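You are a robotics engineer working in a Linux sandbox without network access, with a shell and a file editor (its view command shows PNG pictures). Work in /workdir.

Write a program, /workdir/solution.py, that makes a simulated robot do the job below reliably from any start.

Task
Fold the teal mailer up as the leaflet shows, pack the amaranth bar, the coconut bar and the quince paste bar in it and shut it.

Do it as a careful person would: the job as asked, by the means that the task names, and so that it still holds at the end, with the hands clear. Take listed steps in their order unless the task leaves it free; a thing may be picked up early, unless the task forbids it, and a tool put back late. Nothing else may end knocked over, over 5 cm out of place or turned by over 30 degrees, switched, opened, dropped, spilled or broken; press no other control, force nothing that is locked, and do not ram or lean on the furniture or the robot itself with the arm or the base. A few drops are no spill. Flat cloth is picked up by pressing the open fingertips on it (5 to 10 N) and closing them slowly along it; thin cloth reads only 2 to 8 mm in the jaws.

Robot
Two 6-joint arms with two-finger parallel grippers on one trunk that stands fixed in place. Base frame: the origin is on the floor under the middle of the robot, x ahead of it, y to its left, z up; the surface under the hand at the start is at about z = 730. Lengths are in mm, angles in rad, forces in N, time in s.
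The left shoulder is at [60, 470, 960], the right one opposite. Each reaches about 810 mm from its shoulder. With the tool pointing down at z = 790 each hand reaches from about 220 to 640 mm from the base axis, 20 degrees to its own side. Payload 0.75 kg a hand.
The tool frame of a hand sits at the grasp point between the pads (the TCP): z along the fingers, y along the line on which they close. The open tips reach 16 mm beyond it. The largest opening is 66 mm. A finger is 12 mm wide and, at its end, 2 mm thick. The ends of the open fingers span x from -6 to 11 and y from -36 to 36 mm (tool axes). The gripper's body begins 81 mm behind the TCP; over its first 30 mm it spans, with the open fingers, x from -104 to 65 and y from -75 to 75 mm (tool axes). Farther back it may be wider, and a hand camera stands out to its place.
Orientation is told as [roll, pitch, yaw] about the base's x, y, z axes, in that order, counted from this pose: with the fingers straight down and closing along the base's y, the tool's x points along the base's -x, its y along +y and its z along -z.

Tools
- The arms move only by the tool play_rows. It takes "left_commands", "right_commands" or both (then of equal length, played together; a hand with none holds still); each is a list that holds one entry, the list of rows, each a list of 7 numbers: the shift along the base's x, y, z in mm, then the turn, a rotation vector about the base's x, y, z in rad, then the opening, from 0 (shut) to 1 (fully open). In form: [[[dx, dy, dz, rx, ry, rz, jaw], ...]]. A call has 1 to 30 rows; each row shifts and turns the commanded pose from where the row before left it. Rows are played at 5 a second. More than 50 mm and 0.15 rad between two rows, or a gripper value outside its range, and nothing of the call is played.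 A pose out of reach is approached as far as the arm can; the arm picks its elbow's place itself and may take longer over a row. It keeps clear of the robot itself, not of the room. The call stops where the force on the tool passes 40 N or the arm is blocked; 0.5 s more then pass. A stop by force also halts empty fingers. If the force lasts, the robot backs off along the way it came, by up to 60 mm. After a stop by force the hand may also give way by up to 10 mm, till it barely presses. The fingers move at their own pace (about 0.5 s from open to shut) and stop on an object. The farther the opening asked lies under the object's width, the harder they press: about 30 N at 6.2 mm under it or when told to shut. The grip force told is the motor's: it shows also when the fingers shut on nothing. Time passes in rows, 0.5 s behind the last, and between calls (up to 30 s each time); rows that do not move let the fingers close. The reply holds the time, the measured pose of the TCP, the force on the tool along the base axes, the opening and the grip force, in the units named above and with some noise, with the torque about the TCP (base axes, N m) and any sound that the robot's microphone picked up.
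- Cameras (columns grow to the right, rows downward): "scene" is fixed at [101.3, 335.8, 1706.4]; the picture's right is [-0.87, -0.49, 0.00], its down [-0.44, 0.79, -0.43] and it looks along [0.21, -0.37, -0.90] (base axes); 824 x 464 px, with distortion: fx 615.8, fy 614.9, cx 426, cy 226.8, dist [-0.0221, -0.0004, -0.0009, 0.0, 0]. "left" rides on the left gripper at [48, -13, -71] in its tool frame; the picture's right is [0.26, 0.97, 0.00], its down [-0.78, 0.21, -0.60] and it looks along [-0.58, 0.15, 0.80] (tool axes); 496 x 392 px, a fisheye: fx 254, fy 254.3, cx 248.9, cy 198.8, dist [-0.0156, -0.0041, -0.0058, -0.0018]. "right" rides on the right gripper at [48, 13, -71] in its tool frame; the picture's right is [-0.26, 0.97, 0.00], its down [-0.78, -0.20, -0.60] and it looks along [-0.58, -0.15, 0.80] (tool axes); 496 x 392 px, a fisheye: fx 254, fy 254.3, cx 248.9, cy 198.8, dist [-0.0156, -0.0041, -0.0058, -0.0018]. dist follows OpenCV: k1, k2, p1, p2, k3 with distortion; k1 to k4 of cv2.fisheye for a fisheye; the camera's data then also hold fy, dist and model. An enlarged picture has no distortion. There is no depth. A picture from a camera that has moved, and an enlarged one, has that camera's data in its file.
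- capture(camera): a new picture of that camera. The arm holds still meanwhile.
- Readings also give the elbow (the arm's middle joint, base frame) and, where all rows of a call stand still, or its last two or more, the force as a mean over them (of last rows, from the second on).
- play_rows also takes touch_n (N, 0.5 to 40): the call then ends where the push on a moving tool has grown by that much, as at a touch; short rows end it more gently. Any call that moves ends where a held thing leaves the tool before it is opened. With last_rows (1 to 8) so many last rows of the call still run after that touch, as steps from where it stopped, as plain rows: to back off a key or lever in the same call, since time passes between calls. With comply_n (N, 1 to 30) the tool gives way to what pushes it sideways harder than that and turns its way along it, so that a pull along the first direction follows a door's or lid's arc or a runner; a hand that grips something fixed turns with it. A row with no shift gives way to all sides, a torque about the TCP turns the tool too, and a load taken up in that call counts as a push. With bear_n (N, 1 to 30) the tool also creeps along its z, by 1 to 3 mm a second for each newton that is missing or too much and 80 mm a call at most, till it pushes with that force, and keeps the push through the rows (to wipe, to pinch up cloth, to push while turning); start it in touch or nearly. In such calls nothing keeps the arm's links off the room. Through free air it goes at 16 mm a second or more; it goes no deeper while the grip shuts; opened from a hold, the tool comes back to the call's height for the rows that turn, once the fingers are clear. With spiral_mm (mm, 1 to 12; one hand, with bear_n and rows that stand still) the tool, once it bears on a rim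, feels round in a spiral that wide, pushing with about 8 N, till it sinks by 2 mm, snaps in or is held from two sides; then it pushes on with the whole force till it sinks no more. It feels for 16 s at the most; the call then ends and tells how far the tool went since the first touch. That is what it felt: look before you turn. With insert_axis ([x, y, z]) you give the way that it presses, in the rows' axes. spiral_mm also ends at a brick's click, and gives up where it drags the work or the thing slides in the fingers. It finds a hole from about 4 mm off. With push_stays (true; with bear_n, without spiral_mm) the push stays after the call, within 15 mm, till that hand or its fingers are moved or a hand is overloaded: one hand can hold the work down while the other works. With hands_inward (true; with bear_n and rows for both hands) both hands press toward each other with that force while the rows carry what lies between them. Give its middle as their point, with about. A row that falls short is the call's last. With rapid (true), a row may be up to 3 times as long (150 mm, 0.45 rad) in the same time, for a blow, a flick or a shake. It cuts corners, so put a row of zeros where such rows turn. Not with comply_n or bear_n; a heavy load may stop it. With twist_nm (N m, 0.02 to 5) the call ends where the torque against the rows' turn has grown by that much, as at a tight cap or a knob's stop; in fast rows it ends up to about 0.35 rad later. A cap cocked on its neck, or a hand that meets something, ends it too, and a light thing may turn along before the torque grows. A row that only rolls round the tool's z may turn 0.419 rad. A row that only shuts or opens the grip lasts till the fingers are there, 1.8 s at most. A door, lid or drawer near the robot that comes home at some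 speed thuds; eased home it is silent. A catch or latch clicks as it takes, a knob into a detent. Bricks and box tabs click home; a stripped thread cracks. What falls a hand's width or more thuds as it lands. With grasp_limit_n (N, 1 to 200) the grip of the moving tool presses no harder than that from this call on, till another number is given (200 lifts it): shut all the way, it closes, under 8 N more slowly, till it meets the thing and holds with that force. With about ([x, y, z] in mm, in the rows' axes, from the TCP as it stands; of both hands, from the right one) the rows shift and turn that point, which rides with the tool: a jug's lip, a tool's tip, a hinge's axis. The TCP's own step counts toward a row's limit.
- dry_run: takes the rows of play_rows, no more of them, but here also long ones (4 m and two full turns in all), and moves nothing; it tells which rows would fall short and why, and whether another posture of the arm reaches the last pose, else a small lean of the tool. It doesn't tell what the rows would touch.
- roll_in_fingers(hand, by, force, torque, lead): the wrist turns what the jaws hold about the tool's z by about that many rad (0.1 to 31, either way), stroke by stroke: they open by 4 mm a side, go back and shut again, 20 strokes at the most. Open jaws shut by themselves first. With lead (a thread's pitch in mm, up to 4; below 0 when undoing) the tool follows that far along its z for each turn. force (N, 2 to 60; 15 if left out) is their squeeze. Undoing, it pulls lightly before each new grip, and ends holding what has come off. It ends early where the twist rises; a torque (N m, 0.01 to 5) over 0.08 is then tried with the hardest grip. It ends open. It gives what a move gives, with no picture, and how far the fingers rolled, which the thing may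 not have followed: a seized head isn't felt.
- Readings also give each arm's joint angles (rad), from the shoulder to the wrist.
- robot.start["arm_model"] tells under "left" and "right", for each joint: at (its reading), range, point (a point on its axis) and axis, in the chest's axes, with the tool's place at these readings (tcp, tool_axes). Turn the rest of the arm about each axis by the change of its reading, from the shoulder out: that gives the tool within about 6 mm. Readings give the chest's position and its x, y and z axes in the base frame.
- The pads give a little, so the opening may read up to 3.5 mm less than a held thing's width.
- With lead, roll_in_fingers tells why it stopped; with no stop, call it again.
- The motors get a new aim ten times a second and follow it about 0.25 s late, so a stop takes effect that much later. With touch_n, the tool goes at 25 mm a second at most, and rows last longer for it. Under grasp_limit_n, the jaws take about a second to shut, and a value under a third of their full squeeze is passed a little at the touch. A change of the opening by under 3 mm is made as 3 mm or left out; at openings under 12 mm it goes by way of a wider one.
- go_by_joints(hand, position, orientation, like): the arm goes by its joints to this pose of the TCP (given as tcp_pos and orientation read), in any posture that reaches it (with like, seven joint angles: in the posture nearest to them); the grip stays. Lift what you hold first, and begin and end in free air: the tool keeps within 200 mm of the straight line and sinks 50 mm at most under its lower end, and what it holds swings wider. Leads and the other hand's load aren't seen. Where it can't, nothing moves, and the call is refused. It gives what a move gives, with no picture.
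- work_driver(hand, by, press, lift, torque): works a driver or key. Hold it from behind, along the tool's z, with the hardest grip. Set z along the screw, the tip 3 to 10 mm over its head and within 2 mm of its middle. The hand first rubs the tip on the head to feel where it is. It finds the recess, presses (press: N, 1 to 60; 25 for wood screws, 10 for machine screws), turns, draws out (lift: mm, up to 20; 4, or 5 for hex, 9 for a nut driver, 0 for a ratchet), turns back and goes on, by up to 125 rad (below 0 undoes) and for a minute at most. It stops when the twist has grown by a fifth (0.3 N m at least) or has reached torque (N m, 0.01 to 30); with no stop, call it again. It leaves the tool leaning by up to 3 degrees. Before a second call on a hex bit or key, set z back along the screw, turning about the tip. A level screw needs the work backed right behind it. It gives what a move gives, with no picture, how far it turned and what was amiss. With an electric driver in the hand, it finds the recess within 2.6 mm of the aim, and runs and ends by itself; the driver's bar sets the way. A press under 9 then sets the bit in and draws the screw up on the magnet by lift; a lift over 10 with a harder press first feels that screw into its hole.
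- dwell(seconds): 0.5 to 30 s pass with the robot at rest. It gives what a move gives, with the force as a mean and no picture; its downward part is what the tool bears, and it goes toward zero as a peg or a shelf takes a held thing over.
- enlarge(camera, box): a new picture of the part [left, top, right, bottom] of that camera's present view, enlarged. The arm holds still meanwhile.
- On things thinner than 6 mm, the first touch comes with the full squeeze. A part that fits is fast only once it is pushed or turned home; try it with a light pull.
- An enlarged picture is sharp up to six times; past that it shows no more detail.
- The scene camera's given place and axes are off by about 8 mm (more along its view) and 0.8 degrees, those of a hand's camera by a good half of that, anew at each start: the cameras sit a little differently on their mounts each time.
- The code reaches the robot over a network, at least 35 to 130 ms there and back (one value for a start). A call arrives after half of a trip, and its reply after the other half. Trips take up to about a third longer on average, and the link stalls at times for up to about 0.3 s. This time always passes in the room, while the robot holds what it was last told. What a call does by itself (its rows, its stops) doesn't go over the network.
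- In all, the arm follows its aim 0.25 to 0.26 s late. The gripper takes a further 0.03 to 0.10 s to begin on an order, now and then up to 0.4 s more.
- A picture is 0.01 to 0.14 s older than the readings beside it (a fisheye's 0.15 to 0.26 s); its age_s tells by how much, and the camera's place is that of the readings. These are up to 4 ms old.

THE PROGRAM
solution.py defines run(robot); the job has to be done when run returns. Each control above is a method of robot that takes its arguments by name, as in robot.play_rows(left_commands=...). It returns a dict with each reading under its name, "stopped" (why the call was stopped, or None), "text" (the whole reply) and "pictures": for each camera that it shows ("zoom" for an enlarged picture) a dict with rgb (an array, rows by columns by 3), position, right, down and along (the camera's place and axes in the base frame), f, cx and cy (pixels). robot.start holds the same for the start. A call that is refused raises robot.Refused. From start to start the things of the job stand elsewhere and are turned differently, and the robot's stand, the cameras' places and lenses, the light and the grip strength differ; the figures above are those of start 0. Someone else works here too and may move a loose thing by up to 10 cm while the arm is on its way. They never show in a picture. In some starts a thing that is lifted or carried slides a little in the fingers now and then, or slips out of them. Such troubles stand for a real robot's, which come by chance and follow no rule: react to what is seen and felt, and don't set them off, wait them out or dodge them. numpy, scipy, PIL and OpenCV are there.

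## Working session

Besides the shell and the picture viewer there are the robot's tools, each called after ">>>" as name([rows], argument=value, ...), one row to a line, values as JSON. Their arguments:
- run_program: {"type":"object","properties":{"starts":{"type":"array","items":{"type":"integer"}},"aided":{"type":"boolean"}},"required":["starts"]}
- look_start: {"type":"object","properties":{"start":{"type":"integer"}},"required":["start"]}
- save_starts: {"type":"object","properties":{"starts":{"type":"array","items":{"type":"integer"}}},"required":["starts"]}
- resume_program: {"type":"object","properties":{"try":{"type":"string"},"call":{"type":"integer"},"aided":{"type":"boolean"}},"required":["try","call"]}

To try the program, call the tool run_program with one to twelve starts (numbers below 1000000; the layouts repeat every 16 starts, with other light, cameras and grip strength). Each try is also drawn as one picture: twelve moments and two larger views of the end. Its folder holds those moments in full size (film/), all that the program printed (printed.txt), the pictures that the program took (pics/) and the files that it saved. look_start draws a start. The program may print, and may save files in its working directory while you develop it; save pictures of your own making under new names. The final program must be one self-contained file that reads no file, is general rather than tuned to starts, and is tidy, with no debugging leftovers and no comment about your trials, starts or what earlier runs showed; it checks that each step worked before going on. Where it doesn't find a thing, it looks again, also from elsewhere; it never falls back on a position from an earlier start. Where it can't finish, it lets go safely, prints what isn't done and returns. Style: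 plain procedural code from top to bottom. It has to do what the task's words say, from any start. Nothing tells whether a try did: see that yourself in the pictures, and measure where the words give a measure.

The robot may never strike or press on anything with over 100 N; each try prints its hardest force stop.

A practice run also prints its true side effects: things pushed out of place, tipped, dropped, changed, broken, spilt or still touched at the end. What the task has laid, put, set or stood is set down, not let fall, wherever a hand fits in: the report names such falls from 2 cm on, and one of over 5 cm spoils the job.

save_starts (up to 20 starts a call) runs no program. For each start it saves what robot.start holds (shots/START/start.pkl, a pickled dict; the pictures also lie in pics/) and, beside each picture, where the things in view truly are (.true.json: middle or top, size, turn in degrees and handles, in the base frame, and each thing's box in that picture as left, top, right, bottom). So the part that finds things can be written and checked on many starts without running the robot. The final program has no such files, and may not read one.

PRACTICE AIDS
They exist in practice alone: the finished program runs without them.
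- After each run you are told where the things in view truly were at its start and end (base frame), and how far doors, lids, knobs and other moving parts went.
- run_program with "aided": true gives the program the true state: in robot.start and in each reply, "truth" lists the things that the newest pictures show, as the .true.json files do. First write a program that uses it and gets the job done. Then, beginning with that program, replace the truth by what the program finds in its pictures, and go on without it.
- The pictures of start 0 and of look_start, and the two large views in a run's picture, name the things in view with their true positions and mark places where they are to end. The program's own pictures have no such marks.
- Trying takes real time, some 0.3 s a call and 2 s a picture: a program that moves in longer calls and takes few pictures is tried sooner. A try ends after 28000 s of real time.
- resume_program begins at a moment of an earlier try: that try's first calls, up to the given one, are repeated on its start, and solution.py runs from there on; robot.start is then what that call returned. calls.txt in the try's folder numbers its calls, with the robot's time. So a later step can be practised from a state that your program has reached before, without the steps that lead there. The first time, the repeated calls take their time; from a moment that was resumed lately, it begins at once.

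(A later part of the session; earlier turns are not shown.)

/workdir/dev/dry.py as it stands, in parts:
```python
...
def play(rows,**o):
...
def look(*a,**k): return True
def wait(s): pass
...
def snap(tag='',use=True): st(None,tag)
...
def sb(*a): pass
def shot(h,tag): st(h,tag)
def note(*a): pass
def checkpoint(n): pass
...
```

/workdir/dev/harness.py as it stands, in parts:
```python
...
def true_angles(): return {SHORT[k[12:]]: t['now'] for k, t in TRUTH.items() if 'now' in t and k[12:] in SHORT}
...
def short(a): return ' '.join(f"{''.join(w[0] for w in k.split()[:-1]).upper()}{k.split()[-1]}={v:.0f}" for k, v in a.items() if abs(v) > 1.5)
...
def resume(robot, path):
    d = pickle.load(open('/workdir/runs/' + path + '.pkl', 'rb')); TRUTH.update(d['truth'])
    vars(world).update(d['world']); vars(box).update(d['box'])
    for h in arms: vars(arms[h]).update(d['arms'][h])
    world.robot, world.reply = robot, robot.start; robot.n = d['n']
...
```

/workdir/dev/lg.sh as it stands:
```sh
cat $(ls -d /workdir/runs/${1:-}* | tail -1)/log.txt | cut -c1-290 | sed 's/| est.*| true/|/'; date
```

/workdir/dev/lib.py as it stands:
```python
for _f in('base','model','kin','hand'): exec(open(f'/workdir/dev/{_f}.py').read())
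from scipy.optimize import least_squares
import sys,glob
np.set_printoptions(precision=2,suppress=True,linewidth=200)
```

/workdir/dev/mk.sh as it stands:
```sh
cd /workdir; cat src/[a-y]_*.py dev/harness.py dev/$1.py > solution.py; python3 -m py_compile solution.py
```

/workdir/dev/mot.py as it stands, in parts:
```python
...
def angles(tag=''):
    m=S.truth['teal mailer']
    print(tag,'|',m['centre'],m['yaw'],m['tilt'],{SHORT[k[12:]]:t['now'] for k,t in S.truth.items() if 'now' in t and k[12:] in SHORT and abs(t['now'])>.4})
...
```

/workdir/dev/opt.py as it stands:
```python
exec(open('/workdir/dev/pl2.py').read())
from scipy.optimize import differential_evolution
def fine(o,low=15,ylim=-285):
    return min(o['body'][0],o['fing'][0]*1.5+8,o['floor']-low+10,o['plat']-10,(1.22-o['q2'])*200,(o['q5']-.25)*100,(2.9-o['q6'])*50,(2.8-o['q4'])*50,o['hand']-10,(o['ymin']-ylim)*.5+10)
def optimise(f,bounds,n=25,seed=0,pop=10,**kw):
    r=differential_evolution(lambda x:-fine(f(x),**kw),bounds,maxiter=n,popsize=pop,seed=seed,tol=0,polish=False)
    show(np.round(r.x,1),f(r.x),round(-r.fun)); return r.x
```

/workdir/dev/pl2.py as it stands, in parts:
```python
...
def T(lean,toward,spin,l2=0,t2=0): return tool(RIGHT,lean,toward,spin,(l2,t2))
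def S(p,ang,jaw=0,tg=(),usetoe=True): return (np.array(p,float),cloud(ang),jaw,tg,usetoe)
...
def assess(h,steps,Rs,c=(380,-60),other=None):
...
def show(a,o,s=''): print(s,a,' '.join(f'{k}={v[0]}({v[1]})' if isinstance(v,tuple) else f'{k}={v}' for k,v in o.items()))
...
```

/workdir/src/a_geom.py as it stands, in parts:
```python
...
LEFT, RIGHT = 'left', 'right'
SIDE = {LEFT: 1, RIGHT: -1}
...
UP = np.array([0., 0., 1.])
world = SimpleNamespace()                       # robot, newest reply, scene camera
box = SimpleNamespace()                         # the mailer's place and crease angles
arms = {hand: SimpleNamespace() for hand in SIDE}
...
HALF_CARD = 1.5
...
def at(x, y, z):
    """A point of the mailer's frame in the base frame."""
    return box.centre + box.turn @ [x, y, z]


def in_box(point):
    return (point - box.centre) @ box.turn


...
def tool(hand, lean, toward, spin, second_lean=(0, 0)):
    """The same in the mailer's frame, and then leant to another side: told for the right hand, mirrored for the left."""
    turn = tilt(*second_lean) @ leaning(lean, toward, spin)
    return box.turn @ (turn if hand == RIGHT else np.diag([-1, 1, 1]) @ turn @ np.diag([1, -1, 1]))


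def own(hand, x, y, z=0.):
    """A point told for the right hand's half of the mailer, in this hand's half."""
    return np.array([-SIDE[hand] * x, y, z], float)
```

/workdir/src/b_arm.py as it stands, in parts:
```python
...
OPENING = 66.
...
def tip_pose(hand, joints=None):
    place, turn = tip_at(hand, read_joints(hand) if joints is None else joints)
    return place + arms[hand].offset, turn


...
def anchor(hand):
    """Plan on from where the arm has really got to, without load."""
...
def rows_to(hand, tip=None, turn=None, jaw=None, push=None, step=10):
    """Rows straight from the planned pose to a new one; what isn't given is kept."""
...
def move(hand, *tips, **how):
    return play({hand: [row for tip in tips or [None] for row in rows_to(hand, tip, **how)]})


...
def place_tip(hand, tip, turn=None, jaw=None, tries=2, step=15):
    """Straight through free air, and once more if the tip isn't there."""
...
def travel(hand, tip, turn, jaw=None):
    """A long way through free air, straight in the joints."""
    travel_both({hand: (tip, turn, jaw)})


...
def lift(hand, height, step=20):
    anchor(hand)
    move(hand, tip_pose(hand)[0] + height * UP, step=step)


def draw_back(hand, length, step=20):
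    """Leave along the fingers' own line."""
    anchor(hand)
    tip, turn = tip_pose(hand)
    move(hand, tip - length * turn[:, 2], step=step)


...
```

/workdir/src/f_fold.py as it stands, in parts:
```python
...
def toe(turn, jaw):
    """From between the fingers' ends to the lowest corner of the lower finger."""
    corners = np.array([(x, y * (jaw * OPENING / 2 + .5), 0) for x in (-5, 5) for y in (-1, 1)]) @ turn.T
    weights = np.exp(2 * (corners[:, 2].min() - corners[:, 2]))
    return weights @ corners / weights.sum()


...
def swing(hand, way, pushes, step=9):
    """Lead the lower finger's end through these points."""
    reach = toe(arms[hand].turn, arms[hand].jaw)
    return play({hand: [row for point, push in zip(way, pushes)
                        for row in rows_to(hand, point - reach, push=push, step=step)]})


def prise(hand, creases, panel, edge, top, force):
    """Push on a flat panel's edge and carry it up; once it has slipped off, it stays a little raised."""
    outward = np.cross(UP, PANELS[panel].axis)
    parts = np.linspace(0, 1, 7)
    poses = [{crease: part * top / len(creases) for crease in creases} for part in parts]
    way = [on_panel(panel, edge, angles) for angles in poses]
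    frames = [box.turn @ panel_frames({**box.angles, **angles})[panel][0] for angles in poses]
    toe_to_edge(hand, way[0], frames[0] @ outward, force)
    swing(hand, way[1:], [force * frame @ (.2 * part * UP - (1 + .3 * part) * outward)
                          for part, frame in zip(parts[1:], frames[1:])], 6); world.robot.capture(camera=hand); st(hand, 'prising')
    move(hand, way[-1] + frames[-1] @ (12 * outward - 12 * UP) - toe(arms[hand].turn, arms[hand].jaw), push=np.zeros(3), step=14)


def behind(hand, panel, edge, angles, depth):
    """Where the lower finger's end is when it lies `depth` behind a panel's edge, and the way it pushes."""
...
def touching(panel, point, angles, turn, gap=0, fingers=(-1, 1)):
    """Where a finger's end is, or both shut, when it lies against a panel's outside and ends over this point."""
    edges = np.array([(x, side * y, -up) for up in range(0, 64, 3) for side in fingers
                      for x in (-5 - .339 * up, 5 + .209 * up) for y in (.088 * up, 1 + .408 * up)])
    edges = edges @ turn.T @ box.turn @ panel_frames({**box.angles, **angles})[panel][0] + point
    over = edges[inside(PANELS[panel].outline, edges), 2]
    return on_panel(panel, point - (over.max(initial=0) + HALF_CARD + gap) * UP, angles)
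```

```bash
cd /workdir; cat dev/pl.py | head -40; sh dev/lg.sh 047; cat dev/f5.py dev/f6.py | head -90
```

```text
exec(open('/workdir/dev/lib.py').read())
np.set_printoptions(precision=0,suppress=True,linewidth=200)
TIP=np.array([3.5,0,17.3])
def ori(lean,az,spin):
    a=np.radians(az); return rv(np.radians(lean)*np.array([-np.sin(a),np.cos(a),0]))@rot_z(np.radians(spin))@np.diag([1.,-1,-1])
def boxes(h):
    s=-SIDE[h]
    return np.array([[-21,21,-75,75,-98,-73],[-40,30,-22,22,-135,-85],[-114,-62,-24,24,-137,-94],[-65,-38,-15,15,-134,-110],[42,64,13*s-13,13*s+13,-92,-70],[20,45,7*s-8,7*s+8,-90,-82],[-32,32,-32,32,-200,-135],[-45,45,-45,45,-255,-200]],float)
BN=['rail','motor','housing','bracket','cube','stalk','wrist','wrist2']
def body_d(h,q):
    B=boxes(h); d=np.maximum(B[None,:,0::2]-q[:,None],q[:,None]-B[None,:,1::2])
    return np.linalg.norm(np.maximum(d,0),axis=2)+np.minimum(d.max(2),0)
def fing_d(q,w,s):
    a=17.3-q[:,2]; ac=np.clip(a,0,90); y=q[:,1]*s-w/2
    dx=np.maximum((np.maximum(-1.55-.339*ac,-26)-q[:,0])*.95,(q[:,0]-np.minimum(8.5+.209*ac+np.clip(ac-52,0,10),30))*.98)
    dy=np.maximum(np.minimum(.088*ac,6)-y,(y-np.minimum(1+.408*ac,27))*.93); dz=np.maximum(-a,a-90)
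    d=np.column_stack([dx,dy,dz]); return np.linalg.norm(np.maximum(d,0),axis=1)+np.minimum(d.max(1),0)
def _pp():
    o={}
    for n,(_,_,_,poly) in PANELS.items():
        poly=np.array(poly,float); lo,hi=poly.min(0),poly.max(0); g=np.array(np.meshgrid(np.arange(lo[0]+2,hi[0],7),np.arange(lo[1]+2,hi[1],7))).reshape(2,-1).T; g=g[inside(poly,g)]
        e=[a+(b-a)*t for a,b in zip(poly,np.roll(poly,-1,0)) for t in np.arange(0,1,3/np.linalg.norm(b-a))]
        g=np.vstack([g,e]); o[n]=np.column_stack([g,0*g[:,0]])
    return o
PP=_pp(); NAMES=list(PP)
def cloud(ang):
    T=panel_frames(ang); return np.vstack([PP[n]@T[n][0].T+T[n][1] for n in NAMES]),np.concatenate([[i]*len(PP[n]) for i,n in enumerate(NAMES)])
def on_panel(ang,n,p):
    R,t=panel_frames(ang)[n]; return R@np.array(p,float)+t
def hand_pts(h,w):
    P=[np.array(np.meshgrid(*[np.linspace(b[2*i],b[2*i+1],max(2,int((b[2*i+1]-b[2*i])/14)+1)) for i in range(3)])).reshape(3,-1).T for b in boxes(h)]
    for s in(1,-1):
        for a in(0,15,30,45,60,75): P.append([[x,s*(w/2+y),17.3-a] for x in(max(-1.55-.339*a,-26),min(8.5+.209*a+np.clip(a-52,0,10),30)) for y in(0,min(1+.408*a,27))])
    return np.vstack(P)
def tcp(tip,R,w=0,f=0): return np.array(tip,float)-R@(TIP+[0,f*w/2,0])
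MC=rv([0,0,-np.pi/2])
def assess(h,steps,Rs,c=(410,-100),other=None,low=0,f=0):
    """steps: (tip,cloud,w,targets). returns dict of minima"""
    o=dict(body=(99,''),fing=(99,''),floor=999,plat=999,q5=9,reach=99,q6=0,q4=0,hand=99,deep=0); c=np.array([*c,731.])
    for k,((tip,(P,L),w,tg),R) in enumerate(zip(steps,Rs)):
low [89.5, 87.8, 69.1] tab [-53.0, 0.0, 4.44] grip 1.7
   
      toe [-73.1 -22.9  17.3] tip [-73.1 -18.2  18.1] plan [-71. -24.  16.] F [-9.1 -2.3  3.6] w 27.8
half [89.0, 79.1, 89.7] tab [-65.0, -0.0, 1.85] grip 7.2
   
      toe [-76.8 -27.1  16.4] tip [-76.8 -22.5  17.2] plan [-76. -24.  16.] F [ 7.6  3.7 -3.2] w 18.1
pinch 5 [89.0, 77.8, 91.7] tab [-65.75, 0.0, 1.85] grip 5.7
   
      toe [-78.7 -27.8  16.4] tip [-78.7 -23.2  17.2] plan [-79. -24.  15.] F [ 6.5  4.3 -0.2] w 17.4
pinch 7 [89.0, 77.5, 92.2] tab [-65.96, -0.0, 1.84] grip 4.9
   
      toe [-79.  -28.   15.7] tip [-79.  -23.4  16.6] plan [-79. -24.  15.] F [1.9 1.4 8.4] w 17.4
pinch 10 [89.1, 76.7, 93.6] tab [-66.6, 0.0, 1.78] grip 8.8
   
      toe [-80.  -28.4  15.3] tip [-80.  -23.8  16.1] plan [-79. -24.  15.] F [ 3.   1.2 10.1] w 16.6
pinch 14 [89.6, 79.1, 101.3] tab [-77.04, 0.0, 0.43] grip 12.7
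   
      toe [-84.1 -29.7  10. ] tip [-84.1 -25.1  10.8] plan [-79. -24.  15.] F [ 6.6  3.5 11.7] w 8.9
  TEXT 278 heard: click
pinch 20 [89.8, 81.2, 99.2] tab [-77.0, -0.0, 0.16] grip 17.9
   
      toe [-84.2 -29.7   9.7] tip [-84.2 -25.1  10.5] plan [-79. -24.  15.] F [ 5.7  4.4 15. ] w 8.5
pinch 30 [90.0, 81.4, 99.1] tab [-77.1, 0.0, 0.12] grip 30.1
   
      toe [-84.2 -29.8   9.4] tip [-84.2 -25.2  10.3] plan [-79. -24.  15.] F [ 9.5  6.8 22.7] w 8.1
down 28 [90.0, 81.9, 98.6] tab [-77.09, -0.0, 0.06] grip 29.7
   
      toe [-84.3 -29.7   9.4] tip [-84.3 -25.1  10.2] plan [-79. -24.  15.] F [12.5  8.5 30.3] w 8.1
open [89.6, 81.3, 97.9] tab [-75.74, -0.0, 0.19] grip 0.0
   
      toe [-78.2 -24.6  16.7] tip [-78.2 -20.   17.5] plan [-79. -24.  15.] F [-0.4  0.  -2.7] w 26.3
CHECKPOINT c10 after call 286 clock 557.5
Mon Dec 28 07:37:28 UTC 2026

def st(hand, tag, use=False):
    snap(tag, use=use); p = in_box(tip_pose(hand)[0]); note('      tip', p, 'plan', in_box(tip_pose(hand, arms[hand].joints)[0]), 'F', np.array(world.reply[hand + '_ft_force']) @ box.turn, 'w', world.reply[hand + '_width'])
def zpose(b, l, t, x=30):
    return on_panel('tuck', (x, 220, 0), {'back': b, 'lid': l - b, 'tuck': t - l}), tool(np.interp(b, [30, 110], [22, 12]), 0, 0, (t - 90, -90))
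def zforce(b, l, mb, ml):
    r1 = 99.4 * np.array([np.cos(np.radians(l)), np.sin(np.radians(l))]); r0 = r1 + 59 * np.array([np.cos(np.radians(b)), np.sin(np.radians(b))])
    f = np.linalg.solve([[-r0[1], r0[0]], [-r1[1], r1[0]]], [mb, ml]); f *= min(1, 11 / np.linalg.norm(f))
    return box.turn @ [0, *f]
def body(robot):
    resume(robot, '028_start15/c4')
    hold(LEFT, (-30, -28), tool(25, 190, -60), 20)
    b0 = box.angles['back']; t0 = b0 + box.angles['tuck']
    p, turn = zpose(b0, b0, t0)
    travel(RIGHT, p - 75 * turn[:, 2], turn, .6); look(RIGHT)
    p, turn = zpose(b0, b0, t0)
    place_tip(RIGHT, p, turn, .5, tries=1); st(RIGHT, 'astride')
    play({RIGHT: rows_to(RIGHT, jaw=0) * 4}, grasp_limit_n=20); st(RIGHT, 'pinched')
    for part in ([(15, 10, 112, 0), (9, -2, 100, 0)], [(20, -9, 100, 1), (32, -14, 100, 1), (45, -20, 97, 1)], [(62, -23, 98, 1), (80, -25, 100, 1)], [(95, -14, 107, 1), (110, 0, 115, 1), (124, 14, 120, 1), (136, 26, 126, 1)]):
        rows = []
        for b, l, t, f in part:
            rows += rows_to(RIGHT, *zpose(b, l, t), push=f * zforce(b, l, 210 * (b > 30), -190) if f else 0 * UP, step=7)
        play({RIGHT: rows}); st(RIGHT, f'z {b} {l - b} {t - l}')
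    wait(25); st(RIGHT, 'dwelt')
    rows = []
    for b, l, t, f in [(120, 25, 126, .6), (105, 24, 126, .3), (90, 24, 126, 0)]:
        rows += rows_to(RIGHT, *zpose(b, l, t), push=f * zforce(b, l, 210, -190), step=9)
    play({RIGHT: rows}); st(RIGHT, 'back')
    play({RIGHT: rows_to(RIGHT, jaw=.6) * 3}); st(RIGHT, 'let go')
    draw_back(RIGHT, 70); lift(LEFT, 80); st(RIGHT, 'z done', True)
    checkpoint('c5')

def ear_point(hand, name, e, gap=6, r=38, z=30):
    return on_panel(name, own(hand, 79.9 + r, (51.5 + z) * (1 if 'back' in name else -1), -gap), {name: e})
def ears(hand):
    name = hand + ' back ear'; turn = tool(hand, 40, -5, -45)
    p = ear_point(hand, name, 0, 14)
    travel(hand, p - 70 * turn[:, 2], turn, 0); look(hand)
    place_tip(hand, ear_point(hand, name, 0, 14), tries=1)
    move(hand, *[ear_point(hand, name, e) for e in range(0, 96, 19)], step=9); st(hand, 'ear 1')
    move(hand, *[ear_point(hand, name, e, 10) for e in (70, 45, 30)], step=12); draw_back(hand, 70); st(hand, 'ear 1 off', True)
    e0 = box.angles[name]; turn = tool(hand, 40, -82, -90)
    p = ear_point(hand, name, e0, 22)
    travel(hand, p + 75 * UP - 30 * turn[:, 2], tool(hand, 20, -60, -75), 0)
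    travel(hand, p + 45 * UP - 10 * turn[:, 2], turn, 0); look(hand)
    place_tip(hand, ear_point(hand, name, e0, 22), tries=1); st(hand, 'ear 2 ready')
    move(hand, *[ear_point(hand, name, e, g) for e, g in ((70, 10), (95, 6), (115, 5), (135, 5), (150, 5))], step=9); st(hand, 'ear 2')
    wait(8)
    move(hand, *[ear_point(hand, name, e, 8) for e in (125, 100, 75)], step=12); draw_back(hand, 60); st(hand, 'ear 2 off', True)
    name = hand + ' front ear'; turn = tool(hand, 20, -80, -90)
    p = ear_point(hand, name, 0, 14)
    travel(hand, p - 70 * turn[:, 2], turn, 0); look(hand)
    place_tip(hand, ear_point(hand, name, 0, 14), tries=1)
    move(hand, *[ear_point(hand, name, e) for e in range(0, 151, 25)], step=9); st(hand, 'front ear')
    wait(8)
    move(hand, *[ear_point(hand, name, e, 8) for e in (125, 100, 75)], step=12); draw_back(hand, 60); st(hand, 'front ear off', True)
    stand_aside(hand)
def body(robot):
    resume(robot, '030_start15/c5')
    turn = tool(RIGHT, 38, 0, 0, (8, 90)); o = toe(turn, 1); edge = np.array([15, 211.4, -1.5])
    a0 = box.angles['back']; l0 = box.angles['lid']; out = box.turn[:, 1]
    p0 = behind(RIGHT, 'lid', edge, {}, 18)[0]
    travel(RIGHT, at(110, 60, 190), turn, 1)
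    travel(RIGHT, p0 + 8 * out - 85 * turn[:, 2] - o, turn, 1); look(RIGHT)
    p0 = behind(RIGHT, 'lid', edge, {}, 18)[0]
    place_tip(RIGHT, p0 + 8 * out - o, tries=1); st(RIGHT, 'ready')
    for A in (np.arange(a0, 50, 8), np.arange(58, 91, 8), np.arange(98, 139, 8)):
        W = [behind(RIGHT, 'lid', edge, {'back': a, 'lid': l0 + min(10, (a - a0) / 3)}, np.interp(a, [25, 70], [16, 26])) for a in A]
        swing(RIGHT, [w[0] for w in W], [1.5 * w[1] for w in W], 14); st(RIGHT, 'back')
    wait(30); wait(8); st(RIGHT, 'dwelt')
    W = [behind(RIGHT, 'lid', edge + (0, 0, -2), {'back': a}, 20) for a in np.arange(135, 74, -12)]
    swing(RIGHT, [w[0] for w in W], [0 * w[1] for w in W], 20); lift(RIGHT, 60); st(RIGHT, 'back done', True)
    stand_aside(RIGHT)
    checkpoint('c6')
    ears(RIGHT)
    checkpoint('c7')
```

View /workdir/runs/047_start15/film/11_558s.png

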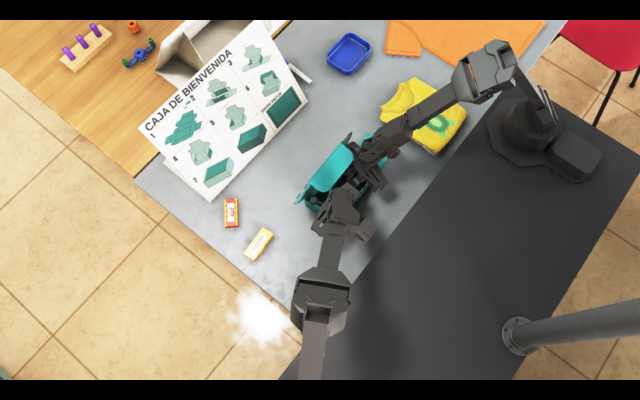

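```bash
cd /workdir; cat > dev/p10.py <<'E'
exec(open('/workdir/dev/opt.py').read())
base={'tuck':104,'front':86,'back':86,'lid':8,'right back ear':90,'right front ear':90,'left back ear':90,'left front ear':90}
C=(378,0)
# mirror case: RIGHT holds with its own wall up, LEFT works
b2={**base,'right outer':90,'right top':81,'right inner':98}
st=[S((0,0,0),b2,0,('floor',))]
def mir(R): return np.diag([-1,1,1])@R@np.diag([1,-1,1])
P=[(LEFT,(-80,-20,12),mir(T(0,0,90,10,-90)),.15),(LEFT,(-62,-16,90),mir(T(20,0,90,10,-90)),.42),(LEFT,(-75,-16,36),mir(T(6,0,90,10,-90)),.3),(LEFT,(-72,-20,17),mir(T(0,0,90,10,-90)),.42),(LEFT,(-25,-27,90),mir(T(18,0,90,10,-90)),.6)]
def fh(x):
    s=[(np.array([x[3],x[4],1.5]),)+st[0][1:]]
    O=[assess(RIGHT,s,T(*x[:3]),c=C,other=p) for p in P]; o=O[0]; o['hand']=min(k['hand'] for k in O); o['h']=[k['hand'] for k in O]; return o
show('old',fh([24,-18,165,26,-15]))
for sp in ((-230,-130),(40,140),(-130,40)): optimise(fh,[(5,45),(-100,30),sp,(0,55),(-30,20)],n=14,pop=8)
E
python3 dev/p10.py; sh dev/lg.sh 041 | head -40; sh dev/lg.sh 044 | head -40
```

```text
 old body=1(rail/lid@0) fing=-6(right inner@0) floor=57 plat=90 q5=0.4 q2=0.72 q6=2.5 q4=0.4 hand=4 deep=0 ymin=-74 ymax=-17 h=[4, 35, 13, 4, 5]
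-1 [  27.  -26. -207.   15.   -8.] body=3(rail/right wing@0) fing=-3(right inner@0) floor=48 plat=86 q5=0.31 q2=0.73 q6=2.7 q4=0.3 hand=9 deep=0 ymin=-161 ymax=-7 h=[9, 34, 14, 15, 9]
-4 [ 35. -51. 124.  18.   6.] body=2(rail/right inner@0) fing=-6(front@0) floor=28 plat=42 q5=0.22 q2=0.74 q6=1.8 q4=1.0 hand=6 deep=0 ymin=-133 ymax=-10 h=[6, 42, 21, 7, 8]
-6 [  43.  -53. -100.   52.    8.] body=1(rail/right outer@0) fing=-9(right outer@0) floor=24 plat=42 q5=0.31 q2=0.69 q6=3.0 q4=2.2 hand=13 deep=0 ymin=-164 ymax=-48 h=[13, 59, 35, 17, 13]
look left 110 [0.4 0.8 0.8] moved [ 1.  -0.1 -1.4] offset [0.  0.  0.8]
   pushing
      toe [-203.1  -25.     0.9] tip [-183.1  -25.     4.5] plan [-185.6  -27.     2. ] F [-13.9  -4.5  -0.6] w 42.2
[227 t=493] prising (111) | [368.0, -47.0] -89.0 0 RFear=78 front=82 RBear=88 back=85 lid=9 LFear=89 LBear=92 Linner=15 tuck=104
      toe [-177.8  -30.1   46.7] tip [-157.9  -29.9   50.2] plan [-163.9  -28.3   52.6] F [-4.4 -3.   0.4] w 40.0
[230 t=494] prised (138) | [368.0, -47.0] -89.0 0 RFear=78 front=82 RBear=88 back=85 lid=9 LFear=89 LBear=92 Linner=15 tuck=104
      toe [-200.5  -27.5   53.6] tip [-180.5  -27.3   57.1] plan [-180.4  -28.4   55.9] F [ 3.9  3.  -1.9] w 40.0
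[234 t=499] up (92) | [368.0, -47.0] -89.0 0 RFear=78 front=82 RBear=88 back=85 lid=9 LFear=89 LBear=92 Ltop=8 Linner=30 Louter=46 tuck=104
      toe [-135.1  -23.7   91.3] tip [-115.7  -20.3   98.3] plan [-117.9  -22.8   95.4] F [-5.9 -1.6  0.3] w 40.3
[237 t=502] up (91) | [368.0, -47.0] -89.0 0 RFear=78 front=82 RBear=88 back=85 lid=9 LFear=90 LBear=92 Ltop=9 Linner=30 Louter=46 tuck=104
      toe [-56.5 -25.5 101.5] tip [-37.2 -22.  108.5] plan [-38.4 -23.5 107. ] F [-7.2 -2.8  1. ] w 40.0
[240 t=503] up (87) | [368.0, -47.0] -89.0 0 RFear=78 front=82 RBear=88 back=85 lid=9 LFear=92 LBear=92 Ltop=20 Linner=42 Louter=91 tuck=104
      toe [-43.2 -25.3  88.7] tip [-23.8 -21.8  95.7] plan [-24.8 -23.6  93.9] F [-7.1 -2.9  1.4] w 40.3
[245 t=512] up off (95) | [368.0, -47.0] -89.0 0 RFear=78 front=82 RBear=88 back=85 lid=9 LFear=89 LBear=92 Ltop=9 Linner=21 Louter=51 tuck=104
      toe [-135.6  -23.9  138.7] tip [-116.3  -20.4  145.7] plan [-119.3  -22.6  141.1] F [-1.   0.1 -3.9] w 40.0
CHECKPOINT c8 after call 245 clock 512.5
look left 154 [0.4 0.3 0.6] moved [-0.  -1.2 -1.1] offset [0.  0.  1.6]
[249 t=516] roll ready (142) | [368.0, -47.0] -89.0 0 RFear=78 front=82 RBear=88 back=85 lid=9 LFear=89 LBear=92 Ltop=9 Linner=21 Louter=51 tuck=104
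      toe [-203.2  -16.5   77.3] tip [-174.5  -13.1   85.1] plan [-174.5  -13.1   85.1] F [-3.3 -2.2  0.9] w 58.1
[252 t=521] roll (89) | [367.0, -47.0] -89.0 0 RFear=78 front=82 RBear=88 back=85 lid=9 LFear=92 LBear=92 Ltop=36 Linner=52 Louter=91 tuck=104
      toe [-89.9 -18.2  57.9] tip [-60.7 -14.4  63.1] plan [-63.4 -16.8  58.3] F [-5.5 -3.4  2.2] w 57.7
[255 t=523] roll (93) | [368.0, -47.0] -89.0 0 RFear=78 front=82 RBear=88 back=84 lid=9 LFear=109 LBear=121 Ltop=38 Linner=80 Louter=92 tuck=104
      toe [-83.1 -18.   38. ] tip [-61.1 -13.7  41.1] plan [-66.7 -19.   28.6] F [-10.3  -4.3  11.7] w 44.4
  TEXT 256 stopped in row 3 (left hand): the held thing left the tool; the commanded pose is now the measured one
CUT []
[258 t=525] roll (43) | [368.0, -47.0] -89.0 0 RFear=78 front=82 RBear=88 back=83 lid=9 LFear=90 LBear=90 Ltop=34 Linner=126 Louter=90 tuck=104
      toe [-73.7 -23.   23. ] tip [-73.7 -18.4  23.8] plan [-73.7 -18.4  23.8] F [-3.6 -0.9  2.2] w 21.1
[261 t=528] pinched (47) | [370.0, -48.0] -91.0 0 RFear=78 front=82 RBear=88 back=83 lid=9 LFear=90 LBear=90 Ltop=53 Linner=123 Louter=90 tuck=104
      toe [-76.3 -23.2  24.3] tip [-76.5 -18.6  25.1] plan [-78.4 -22.4  20. ] F [-0.7  1.1 -3.8] w 10.4
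CHECKPOINT c9 after call 261 clock 527.6
[265 t=531] let go (75) | [372.0, -47.0] -92.0 0 RFear=70 front=82 RBear=87 back=83 lid=8 LFear=90 LBear=89 Ltop=24 Linner=70 Louter=88 tuck=104
      toe [-66.2 -16.3 114.7] tip [-66.4 -11.7 115.6] plan [-75.1 -17.7 101.4] F [-0.6 -0.5 -3.8] w 29.2
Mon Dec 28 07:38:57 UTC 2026
look left 121 [0.5 0.5 0.6] moved [ 0.1 -1.6 -1. ] offset [0.  0.  1.6]
landed {'outer': 90.4, 'top': 10.1, 'inner': 22.3, 'front ear': 90.0, 'back ear': 92.5} [368.0, -47.0] -89.0 grip 0.1
   
      toe [-100.6  -18.    75.1] tip [-87.1 -14.2  80.8] plan [-86.9 -15.2  80.4] F [-5.7 -3.   1.2] w 27.8
near {'outer': 90.4, 'top': 23.8, 'inner': 41.4, 'front ear': 90.2, 'back ear': 92.5} [367.0, -47.0] -89.0 grip 1.8
   
      toe [-99.9 -20.3  60.6] tip [-86.3 -16.5  66.3] plan [-84.2 -15.2  67.3] F [0.3 0.6 9.7] w 28.5
plunge 0 {'outer': 85.1, 'top': 75.9, 'inner': 40.6, 'front ear': 91.8, 'back ear': 92.5} [367.0, -47.0] -89.0 grip 2.1
   
      toe [-100.8  -20.2   48.8] tip [-87.2 -16.5  54.5] plan [-83.2 -15.2  56.3] F [-1.2  1.1 14.2] w 28.9
plunge 1 {'outer': 88.7, 'top': 93.8, 'inner': 60.6, 'front ear': 89.4, 'back ear': 89.3} [367.0, -47.0] -89.0 grip 1.6
   
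      toe [-93.9 -22.   38.3] tip [-81.7 -17.8  42.1] plan [-81.6 -15.5  46.1] F [-0.9 -1.3  6.1] w 24.1
plunge 2 {'outer': 89.0, 'top': 93.6, 'inner': 68.4, 'front ear': 89.3, 'back ear': 89.3} [367.0, -47.0] -89.0 grip 1.6
   
      toe [-87.9 -23.3  31.1] tip [-78.2 -18.9  32.9] plan [-79.4 -15.8  35. ] F [-1.6 -2.4  4.8] w 19.2
plunge 3 {'outer': 90.2, 'top': 89.5, 'inner': 72.6, 'front ear': 89.8, 'back ear': 89.7} [367.0, -47.0] -89.0 grip 12.1
   
      toe [-76.2 -23.4  30.6] tip [-76.2 -18.7  31.5] plan [-79.5 -16.   24. ] F [-10.1  -9.   15.6] w 17.8
pinched {'outer': 90.4, 'top': 88.1, 'inner': 74.3, 'front ear': 90.0, 'back ear': 90.0} [367.0, -47.0] -89.0 grip 18.2
   
      toe [-75.9 -22.6  29.8] tip [-75.9 -18.   30.6] plan [-80. -16.  19.] F [-1.7 -4.1 26.9] w 17.8
CHECKPOINT c9 after call 262 clock 530.9
down {'outer': 89.0, 'top': 91.3, 'inner': 71.8, 'front ear': 89.3, 'back ear': 89.4} [367.0, -47.0] -89.0 grip 19.0
   
      toe [-76.7 -22.5  27.7] tip [-76.7 -17.8  28.5] plan [-80. -16.  19.] F [ 6.9  4.9 31.9] w 18.1
open {'outer': 88.0, 'top': 78.3, 'inner': 72.2, 'front ear': 89.1, 'back ear': 89.2} [368.0, -48.0] -90.0 grip 1.9
   
      toe [-73.2 -19.6  30.7] tip [-73.2 -15.   31.6] plan [-80. -16.  19.] F [-2.1 -1.1  0.1] w 26.6
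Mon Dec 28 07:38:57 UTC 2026
```

```bash
cd /workdir; cat > dev/p10.py <<'E'
exec(open('/workdir/dev/opt.py').read())
base={'tuck':104,'front':86,'back':86,'lid':8,'right back ear':90,'right front ear':90,'left back ear':90,'left front ear':90}
C=(378,0)
b2={**base,'right outer':90,'right top':81,'right inner':98}
st=[S((0,0,0),b2,0,('floor',))]
def mir(R): return np.diag([-1,1,1])@R@np.diag([1,-1,1])
P=[(LEFT,(-100,-18,60),mir(T(20,0,90,10,-90)),.42),(LEFT,(-100,-18,75),mir(T(20,0,90,10,-90)),.42),(LEFT,(-56,-25,101),mir(T(18,0,90,10,-90)),.6),(LEFT,(-43,-25,89),mir(T(18,0,90,10,-90)),.6),(LEFT,(-84,-24,12),mir(T(0,0,90,10,-90)),.15)]
def fh(x,n=4):
    s=[(np.array([x[3],x[4],1.5]),)+st[0][1:]]
    O=[assess(RIGHT,s,T(*x[:3]),c=C,other=p) for p in P]; o=O[0]; o['h']=[k['hand'] for k in O]; o['hand']=min(o['h'][:n]); return o
show('old',fh([24,-18,165,26,-15]))
for sp in ((-230,-130),(40,140)): optimise(fh,[(5,45),(-100,30),sp,(0,55),(-30,20)],n=14,pop=8)
print('pinch front')
s=[S((40,-51.5,42),b2,.05,('front',),False)]
for a in ((25,0,180),(35,0,180),(30,0,0)):
  for x in (20,35,50):
    s=[S((x,-51.5,42),b2,.05,('front',),False)]
    O=[assess(RIGHT,s,T(*a),c=C,other=p) for p in P]; o=O[0]; o['h']=[k['hand'] for k in O]; show((a,x),o)
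E
python3 dev/p10.py
```

```text
 old body=1(rail/lid@0) fing=-6(right inner@0) floor=57 plat=90 q5=0.4 q2=0.72 q6=2.5 q4=0.4 hand=9 deep=0 ymin=-74 ymax=-17 h=[73, 72, 21, 9, 13]
0 [  20.  -15. -202.   24.  -22.] body=0(motor/tuck@0) fing=-4(front@0) floor=67 plat=88 q5=0.51 q2=0.74 q6=2.7 q4=0.3 hand=12 deep=0 ymin=-59 ymax=-15 h=[68, 67, 20, 12, 14]
2 [ 34. -79. 113.  38.  16.] body=4(rail/front@0) fing=-4(right inner@0) floor=31 plat=34 q5=0.57 q2=0.79 q6=1.7 q4=0.9 hand=12 deep=0 ymin=-114 ymax=-18 h=[46, 45, 17, 12, -4]
pinch front
 ((25, 0, 180), 20) body=-9(rail/tuck@0) fing=19(tuck@0) floor=93 plat=70 q5=0.54 q2=0.61 q6=2.1 q4=0.5 hand=55 deep=-3 ymin=-25 ymax=-15 h=[55, 61, 17, 2, 21]
 ((25, 0, 180), 35) body=-3(rail/tuck@0) fing=11(right inner@0) floor=93 plat=70 q5=0.52 q2=0.59 q6=2.0 q4=0.6 hand=68 deep=-3 ymin=-40 ymax=-30 h=[68, 75, 32, 18, 31]
 ((25, 0, 180), 50) body=10(rail/tuck@0) fing=0(right inner@0) floor=93 plat=70 q5=0.5 q2=0.56 q6=2.0 q4=0.6 hand=83 deep=-3 ymin=-55 ymax=-45 h=[83, 88, 47, 33, 45]
 ((35, 0, 180), 20) body=3(rail/tuck@0) fing=13(right inner@0) floor=66 plat=70 q5=0.44 q2=0.6 q6=1.5 q4=1.0 hand=71 deep=-3 ymin=-37 ymax=-16 h=[71, 77, 35, 21, 35]
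 ((35, 0, 180), 35) body=15(rail/tuck@0) fing=4(right inner@0) floor=66 plat=70 q5=0.44 q2=0.58 q6=1.5 q4=1.1 hand=86 deep=-3 ymin=-52 ymax=-31 h=[86, 91, 50, 36, 48]
 ((35, 0, 180), 50) body=24(cube/tuck@0) fing=-5(right inner@0) floor=66 plat=70 q5=0.44 q2=0.55 q6=1.4 q4=1.1 hand=99 deep=-3 ymin=-67 ymax=-46 h=[99, 99, 65, 51, 63]
 ((30, 0, 0), 20) body=-8(rail/tuck@0) fing=19(tuck@0) floor=87 plat=70 q5=0.48 q2=0.61 q6=1.3 q4=0.7 hand=27 deep=-3 ymin=-24 ymax=-16 h=[27, 22, -12, -10, 24]
 ((30, 0, 0), 35) body=-1(rail/tuck@0) fing=13(right inner@0) floor=87 plat=70 q5=0.47 q2=0.58 q6=1.3 q4=0.8 hand=41 deep=-3 ymin=-39 ymax=-31 h=[41, 36, -2, -11, 38]
 ((30, 0, 0), 50) body=12(rail/tuck@0) fing=1(right inner@0) floor=87 plat=70 q5=0.46 q2=0.55 q6=1.4 q4=0.8 hand=55 deep=-3 ymin=-54 ymax=-46 h=[55, 51, 5, -6, 50]
```

```bash
cd /workdir; cat > src/g_sides.py <<'E'


# ---------------------------------------------------------------- the side walls

def rolled(hand, outer, roll):
    return {hand + ' outer': outer, hand + ' top': .35 * roll, hand + ' inner': .65 * roll}


def raise_side(hand, force):
    """Prise the side's free edge off the table, get behind it and crease the side wall."""
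    inner, edge, out = hand + ' inner', own(hand, 205.6, -27, -HALF_CARD), box.turn @ own(hand, 1, 0)
    box.angles.update(rolled(hand, 0, 0))
    travel(hand, at(*own(hand, 200, -27, 70)), tool(hand, 10, 0, 90), .6)
    look(hand)
    prise(hand, [hand + ' top', inner], inner, edge, 56, force)
    box.angles[inner] = 12; shot(hand, 'prised')
    turn = tool(hand, 18, 0, 90, (10, -90))
    move(hand, behind(hand, inner, edge, {}, 15)[0] + 14 * out - toe(turn, .6), turn=turn, step=14)
    poses = [(0, 12), (11, 23), (22, 32), (34, 32), (45, 32), (60, 32), (75, 34), (90, 35), (90, 45), (90, 56)]
    way = [behind(hand, inner, edge, rolled(hand, *pose), 15) for pose in poses]
    swing(hand, [point for point, _ in way], [1.5 * normal for _, normal in way], 12); shot(hand, 'up')
    wait(3)
    way = [behind(hand, inner, edge - 3 * UP, rolled(hand, *pose), 12)[0] for pose in ((90, 45), (70, 35), (45, 30))]
    swing(hand, way, np.zeros((3, 3)), 16)
    lift(hand, 40)
    box.angles.update(rolled(hand, 50, 30)); shot(hand, 'raised')


def roll_side(hand):
    """Stand the side wall up, roll its inner wall over the ears and pinch it till the tab clicks."""
    inner, side, y = hand + ' inner', SIDE[hand], -18

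    def leading(outer, roll, gap=0):
        turn = tool(hand, 20, 0, 90, (10, -90))
        end = touching(inner, own(hand, 172, y), rolled(hand, outer, roll), turn, gap, (side,))
        return end - side * turn[:, 1] * 14, turn, 28 / OPENING

    def astride(x, z, width, lean):
        turn = tool(hand, lean, 0, 90, (10, -90))
        return at(*own(hand, x, y, z)) - side * turn[:, 1] * width / 2, turn, width / OPENING

    tip, turn, jaw = leading(35, 25, 12)
    travel(hand, tip + 60 * UP + 22 * box.turn @ own(hand, 1, 0), turn, jaw)
    look(hand); shot(hand, 'over')
    place_tip(hand, *leading(35, 25, 12), tries=1)
    play({hand: [row for pose in ((50, 30), (70, 35), (86, 42)) for row in rows_to(hand, *leading(*pose), step=9)]},
         grasp_limit_n=14); shot(hand, 'landed')
    for *pose, push in ((71, 72, 28, 20, 5), (70, 61, 28, 20, 9), (70, 49, 24, 14, 9), (69, 38, 21, 6, 7),
                        (65, 31, 24, 3, 5), (62, 16, 26, 0, 3)):
        play({hand: rows_to(hand, *astride(*pose), push=-push * UP, step=4)}); shot(hand, 'plunge')
    play({hand: rows_to(hand, at(*own(hand, 79, y - 4, 15)), jaw=0, step=2) + rows_to(hand) * 3}, grasp_limit_n=8); shot(hand, 'shut')
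    for squeeze in (14, 20, 30):
        play({hand: rows_to(hand, push=-.7 * squeeze * UP) + rows_to(hand) * 6}, grasp_limit_n=squeeze); shot(hand, f'pinch {squeeze}')
    move(hand, push=np.zeros(3))
    play({hand: rows_to(hand, jaw=.4) * 4})
    box.angles.update({hand + ' outer': 90, hand + ' top': 81, inner: 98})
    leave_wall(hand)


def leave_wall(hand):
    anchor(hand)
    move(hand, at(*own(hand, 80, -32, 75)), at(*own(hand, 110, -45, 120)), step=14); shot(hand, 'left wall')


def grip_front(hand):
    """Take the front wall between the fingers, near this hand's end of it."""
    turn, point = tool(hand, 35, 0, 180, (5, -90)), own(hand, 32, -51.5, 42)
    travel(hand, at(*point) - 75 * turn[:, 2], turn, .5)
    look(hand)
    place_tip(hand, at(*point), tries=1)
    play({hand: rows_to(hand, jaw=0) * 6}, grasp_limit_n=22); sb(hand, 'gripped')


def carry(hand, shift):
    move(hand, tip_pose(hand, arms[hand].joints)[0] + shift + 2 * UP, step=10)
    move(hand, tip_pose(hand, arms[hand].joints)[0] - 2 * UP)
    box.centre = box.centre + shift
E
cat >> dev/harness.py <<'E'
def shot(hand, tag, keys=None):
    time.sleep(.2); world.robot.capture(camera=hand); a = true_angles(); m = TRUTH['teal mailer']
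    note(f'[{world.robot.n} t={world.reply["clock"]:.0f}]', tag, short({k: v for k, v in a.items() if abs(v - world.__dict__.get('told', {}).get(k, 0)) > 1.5 or k in (keys or ())}), m['centre'][:2], m['yaw'], m['tilt'], 'tip', in_box(tip_pose(hand)[0]), 'miss', (tip_pose(hand)[0] - tip_pose(hand, arms[hand].joints)[0]) @ box.turn, 'F', np.round(np.array(world.reply[hand + '_ft_force']) @ box.turn).astype(int), 'w', world.reply[hand + '_width'])
    world.told = {k: v if abs(v - world.__dict__.get('told', {}).get(k, 0)) > 1.5 else world.__dict__.get('told', {}).get(k, 0) for k, v in a.items()}
E
sed -i 's/^def shot(h,tag): st(h,tag)/def shot(h,tag,keys=None): st(h,tag)/' dev/dry.py
sed -i "s/ world.robot.capture(camera=hand); st(hand, 'prising')//; /st(hand, 'pushing', pic=False)/d" src/f_fold.py
sed -i 's/frames\[1:\])\], 6);$/frames[1:])], 6)/' src/f_fold.py
cat > dev/f14.py <<'E'
def body(robot):
    resume(robot, '047_start15/c10')
    box.angles.update({'left outer': 90, 'left top': 81, 'left inner': 98, 'front': 87.5, 'back': 87.5})
    leave_wall(LEFT)
    move(RIGHT, push=0 * UP); draw_back(RIGHT, 95); travel(RIGHT, at(200, -27, 160), tool(RIGHT, 10, 0, 90), .6)
    grip_front(LEFT); shot(LEFT, 'gripped')
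    carry(LEFT, np.array([378 - box.centre[0], -box.centre[1], 0])); shot(LEFT, 'carried'); look(LEFT)
    move(LEFT, push=-13 * UP); look(LEFT); shot(LEFT, 'pressed'); checkpoint('c11')
    raise_side(RIGHT, 9); checkpoint('c12')
    roll_side(RIGHT); checkpoint('c13')
    snap('end')
E
sh dev/mk.sh f14; python3 dev/dry.py "{}"
```

```text
-- left wall
r  4 body (-6, 'rail/lid') fing (1, 'floor') hand 95 low 58 plat 86 q2 0.63 q3 1.85 q5 0.30 q4 0.6 q6 2.2
r  5 body (-8, 'cube/tuck') fing (-3, 'tuck') hand 82 low 75 plat 76 q2 0.57 q3 1.88 q5 0.32 q4 0.5 q6 2.3
-- gripped
-- carried
-- pressed
-- prised
r  4 body (61, 'rail/right wing') fing (6, 'right inner') hand 99 low 66 plat 32 q2 0.44 q3 2.03 q5 0.20 q4 0.7 q6 3.1
r swing 24 body (30, 'cube/tuck') fing (-2, 'right inner') hand 37 low 66 plat 32 q2 0.51 q3 1.63 q5 0.20 q4 0.7 q6 3.1
-- up
-- raised
r travel 4 body (99, '') fing (21, 'right inner') hand 99 low 99 plat 66 q2 0.22 q3 2.00 q5 0.44 q4 0.5 q6 3.0
-- over
r place_tip 5 body (39, 'rail/right inner') fing (39, 'right inner') hand 99 low 91 plat 42 q2 0.37 q3 2.18 q5 0.27 q4 0.7 q6 3.1
r  14 body (37, 'cube/right wing') fing (-7, 'right inner') hand 88 low 96 plat 42 q2 0.42 q3 1.87 q5 0.28 q4 0.6 q6 3.1
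-- landed
-- plunge
-- plunge
-- plunge
-- plunge
r  2 body (6, 'rail/right inner') fing (0, 'right front ear') hand 41 low 99 plat 41 q2 0.64 q3 1.62 q5 0.69 q4 0.2 q6 2.1
-- plunge
r  4 body (-5, 'rail/right inner') fing (0, 'right front ear') hand 38 low 99 plat 38 q2 0.70 q3 1.56 q5 0.74 q4 0.2 q6 2.1
-- plunge
r  4 body (-6, 'rail/right inner') fing (-6, 'right front ear') hand 39 low 99 plat 34 q2 0.69 q3 1.57 q5 0.75 q4 0.2 q6 2.0
-- shut
r  3 body (-6, 'rail/right inner') fing (-6, 'right front ear') hand 42 low 99 plat 34 q2 0.69 q3 1.59 q5 0.75 q4 0.2 q6 2.0
-- pinch 14
r  3 body (-6, 'rail/right inner') fing (-6, 'right front ear') hand 42 low 99 plat 34 q2 0.69 q3 1.59 q5 0.75 q4 0.2 q6 2.0
-- pinch 20
r  3 body (-6, 'rail/right inner') fing (-6, 'right front ear') hand 42 low 99 plat 34 q2 0.69 q3 1.59 q5 0.75 q4 0.2 q6 2.0
-- pinch 30
r  6 body (-6, 'rail/right inner') fing (-6, 'right front ear') hand 42 low 99 plat 34 q2 0.69 q3 1.59 q5 0.75 q4 0.2 q6 2.0
r  1 body (-6, 'rail/right inner') fing (0, 'right outer') hand 42 low 99 plat 34 q2 0.69 q3 1.59 q5 0.75 q4 0.2 q6 2.0
-- left wall
-- end
```

```bash
cd /workdir; python3 - <<'E'
import pickle
s=pickle.load(open('shots/0/start.pkl','rb'))
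for j in s['arm_model']['right']['joints'] if 'joints' in s['arm_model']['right'] else [s['arm_model']['right']]: print(j if not isinstance(j,dict) else {k:v for k,v in j.items() if k in('range','at')})
E
for c in "378 30" "390 30" "390 45"; do set -- $c; sed -i "s/np.array(\[[0-9]* - box.centre\[0\], [^]]*\], 0\])/np.array([$1 - box.centre[0], $2 -box.centre[1], 0])/" dev/f14.py; sh dev/mk.sh f14; echo $c; python3 dev/dry.py "{}" -v | grep -v '^--' | awk '{print $1,$2,$(NF-9),$(NF-8),$(NF-5),$(NF-4),$(NF-1),$NF}' | sed -n '5,24p' | tr '\n' ';'; echo; done
```

```text
{'at': [0.96237, 0.55781, 0.0, 1.0266, 0.00087, 1.57045, 0.96063], 'range': [[-3.05433, 3.05433], [-1.81514, 1.22173], [0.0, 0.0], [0.03491, 3.10669], [-3.05433, 3.05433], [-1.8326, 2.19911], [-3.05433, 3.05433]]}
378 30
l travel q2 0.49 q5 0.42 q6 1.8;l place_tip q2 0.63 q5 0.35 q6 1.7;l 1 q2 0.63 q5 0.35 q6 1.7;l 8 q2 0.61 q5 0.35 q6 1.6;l 1 q2 0.51 q5 0.37 q6 1.2;l 4 q2 0.51 q5 0.37 q6 1.2;r travel q2 0.38 q5 0.70 q6 2.7;r prise>toe_to_edge>place_tip q2 0.53 q5 0.55 q6 2.6;r prise>toe_to_edge>touch_down q2 0.55 q5 0.53 q6 2.6;r prise>toe_to_edge q2 0.56 q5 0.53 q6 2.6;r prise>swing q2 0.55 q5 0.55 q6 2.6;r prise q2 0.47 q5 0.69 q6 2.5;r 4 q2 0.48 q5 0.21 q6 2.9;r swing q2 0.58 q5 0.22 q6 2.9;r swing q2 0.55 q5 0.52 q6 2.4;r lift q2 0.34 q5 0.56 q6 2.4;r travel q2 0.27 q5 0.44 q6 2.8;r place_tip q2 0.41 q5 0.28 q6 2.9;r 14 q2 0.48 q5 0.30 q6 2.9;r 4 q2 0.51 q5 0.47 q6 2.4;
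390 30
l travel q2 0.49 q5 0.42 q6 1.8;l place_tip q2 0.63 q5 0.35 q6 1.7;l 1 q2 0.63 q5 0.35 q6 1.7;l 9 q2 0.62 q5 0.35 q6 1.6;l 1 q2 0.53 q5 0.39 q6 1.2;l 4 q2 0.53 q5 0.39 q6 1.2;r travel q2 0.40 q5 0.72 q6 2.7;r prise>toe_to_edge>place_tip q2 0.55 q5 0.57 q6 2.6;r prise>toe_to_edge>touch_down q2 0.57 q5 0.55 q6 2.6;r prise>toe_to_edge q2 0.58 q5 0.55 q6 2.6;r prise>swing q2 0.57 q5 0.58 q6 2.6;r prise q2 0.49 q5 0.71 q6 2.5;r 4 q2 0.49 q5 0.23 q6 2.9;r swing q2 0.60 q5 0.24 q6 2.9;r swing q2 0.57 q5 0.54 q6 2.5;r lift q2 0.36 q5 0.58 q6 2.4;r travel q2 0.30 q5 0.46 q6 2.9;r place_tip q2 0.43 q5 0.30 q6 2.9;r 14 q2 0.50 q5 0.32 q6 2.9;r 4 q2 0.53 q5 0.49 q6 2.4;
390 45
l travel q2 0.49 q5 0.42 q6 1.8;l place_tip q2 0.63 q5 0.35 q6 1.7;l 1 q2 0.63 q5 0.35 q6 1.7;l 10 q2 0.62 q5 0.35 q6 1.6;l 1 q2 0.51 q5 0.40 q6 1.2;l 4 q2 0.51 q5 0.40 q6 1.2;r travel q2 0.42 q5 0.74 q6 2.6;r prise>toe_to_edge>place_tip q2 0.57 q5 0.59 q6 2.6;r prise>toe_to_edge>touch_down q2 0.59 q5 0.57 q6 2.6;r prise>toe_to_edge q2 0.60 q5 0.57 q6 2.6;r prise>swing q2 0.59 q5 0.60 q6 2.6;r prise q2 0.51 q5 0.72 q6 2.5;r 4 q2 0.51 q5 0.25 q6 2.8;r swing q2 0.64 q5 0.26 q6 2.8;r swing q2 0.61 q5 0.56 q6 2.4;r lift q2 0.39 q5 0.59 q6 2.4;r travel q2 0.33 q5 0.46 q6 2.8;r place_tip q2 0.45 q5 0.31 q6 2.9;r 14 q2 0.53 q5 0.33 q6 2.8;r 4 q2 0.56 q5 0.51 q6 2.4;
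```

```bash
cd /workdir; python3 - <<'E'
import re
s=open('src/g_sides.py').read()
s=s.replace("turn = tool(hand, 18, 0, 90, (10, -90))","turn = tool(hand, 18, 0, 88, (3, -90))")
s=s.replace("""    def leading(outer, roll, gap=0):
        turn = tool(hand, 20, 0, 90, (10, -90))""","""    def leading(outer, roll, gap=0):
        turn = tool(hand, 20, 0, 90, (np.interp(outer, [50, 86], [2, 10]), -90))""")
open('src/g_sides.py','w').write(s)
s=open('dev/f14.py').read()
s=s.replace("390 - box.centre[0], 45","385 - box.centre[0], 25")
s=s.replace("move(RIGHT, push=0 * UP); draw_back(RIGHT, 95);","move(RIGHT, push=0 * UP); anchor(RIGHT); move(RIGHT, at(26, -24, 20), at(40, -40, 80), at(70, -70, 120));")
open('dev/f14.py','w').write(s)
E
sh dev/mk.sh f14; python3 dev/dry.py "{'plunge':{'right outer':90,'right top':90,'right inner':70}}"
```

```text
-- left wall
r  4 body (-6, 'rail/lid') fing (1, 'floor') hand 95 low 58 plat 86 q2 0.63 q3 1.85 q5 0.30 q4 0.6 q6 2.2
r  16 body (-7, 'cube/tuck') fing (-3, 'front') hand 62 low 63 plat 53 q2 0.60 q3 1.87 q5 0.30 q4 0.5 q6 2.5
-- gripped
-- carried
-- pressed
-- prised
r  4 body (57, 'rail/right wing') fing (6, 'right inner') hand 99 low 70 plat 54 q2 0.51 q3 1.91 q5 0.39 q4 0.6 q6 2.9
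r swing 24 body (20, 'cube/lid') fing (-2, 'right inner') hand 37 low 70 plat 54 q2 0.62 q3 1.42 q5 0.39 q4 0.5 q6 2.9
-- up
-- raised
r travel 4 body (92, 'cube/right wing') fing (21, 'right inner') hand 99 low 99 plat 83 q2 0.32 q3 1.83 q5 0.63 q4 0.5 q6 2.9
-- over
r place_tip 5 body (41, 'rail/right inner') fing (39, 'right inner') hand 99 low 95 plat 64 q2 0.45 q3 2.01 q5 0.48 q4 0.6 q6 3.0
r  14 body (37, 'cube/right wing') fing (-6, 'right inner') hand 88 low 99 plat 54 q2 0.48 q3 1.76 q5 0.49 q4 0.5 q6 2.9
-- landed
-- plunge
-- plunge
-- plunge
-- plunge
r  2 body (7, 'motor/tuck') fing (-1, 'right inner') hand 41 low 99 plat 45 q2 0.71 q3 1.49 q5 0.76 q4 0.1 q6 2.1
-- plunge
r  4 body (6, 'motor/tuck') fing (-2, 'right inner') hand 38 low 99 plat 43 q2 0.76 q3 1.42 q5 0.80 q4 0.2 q6 2.1
-- plunge
-- shut
-- pinch 14
-- pinch 20
-- pinch 30
-- left wall
-- end
```

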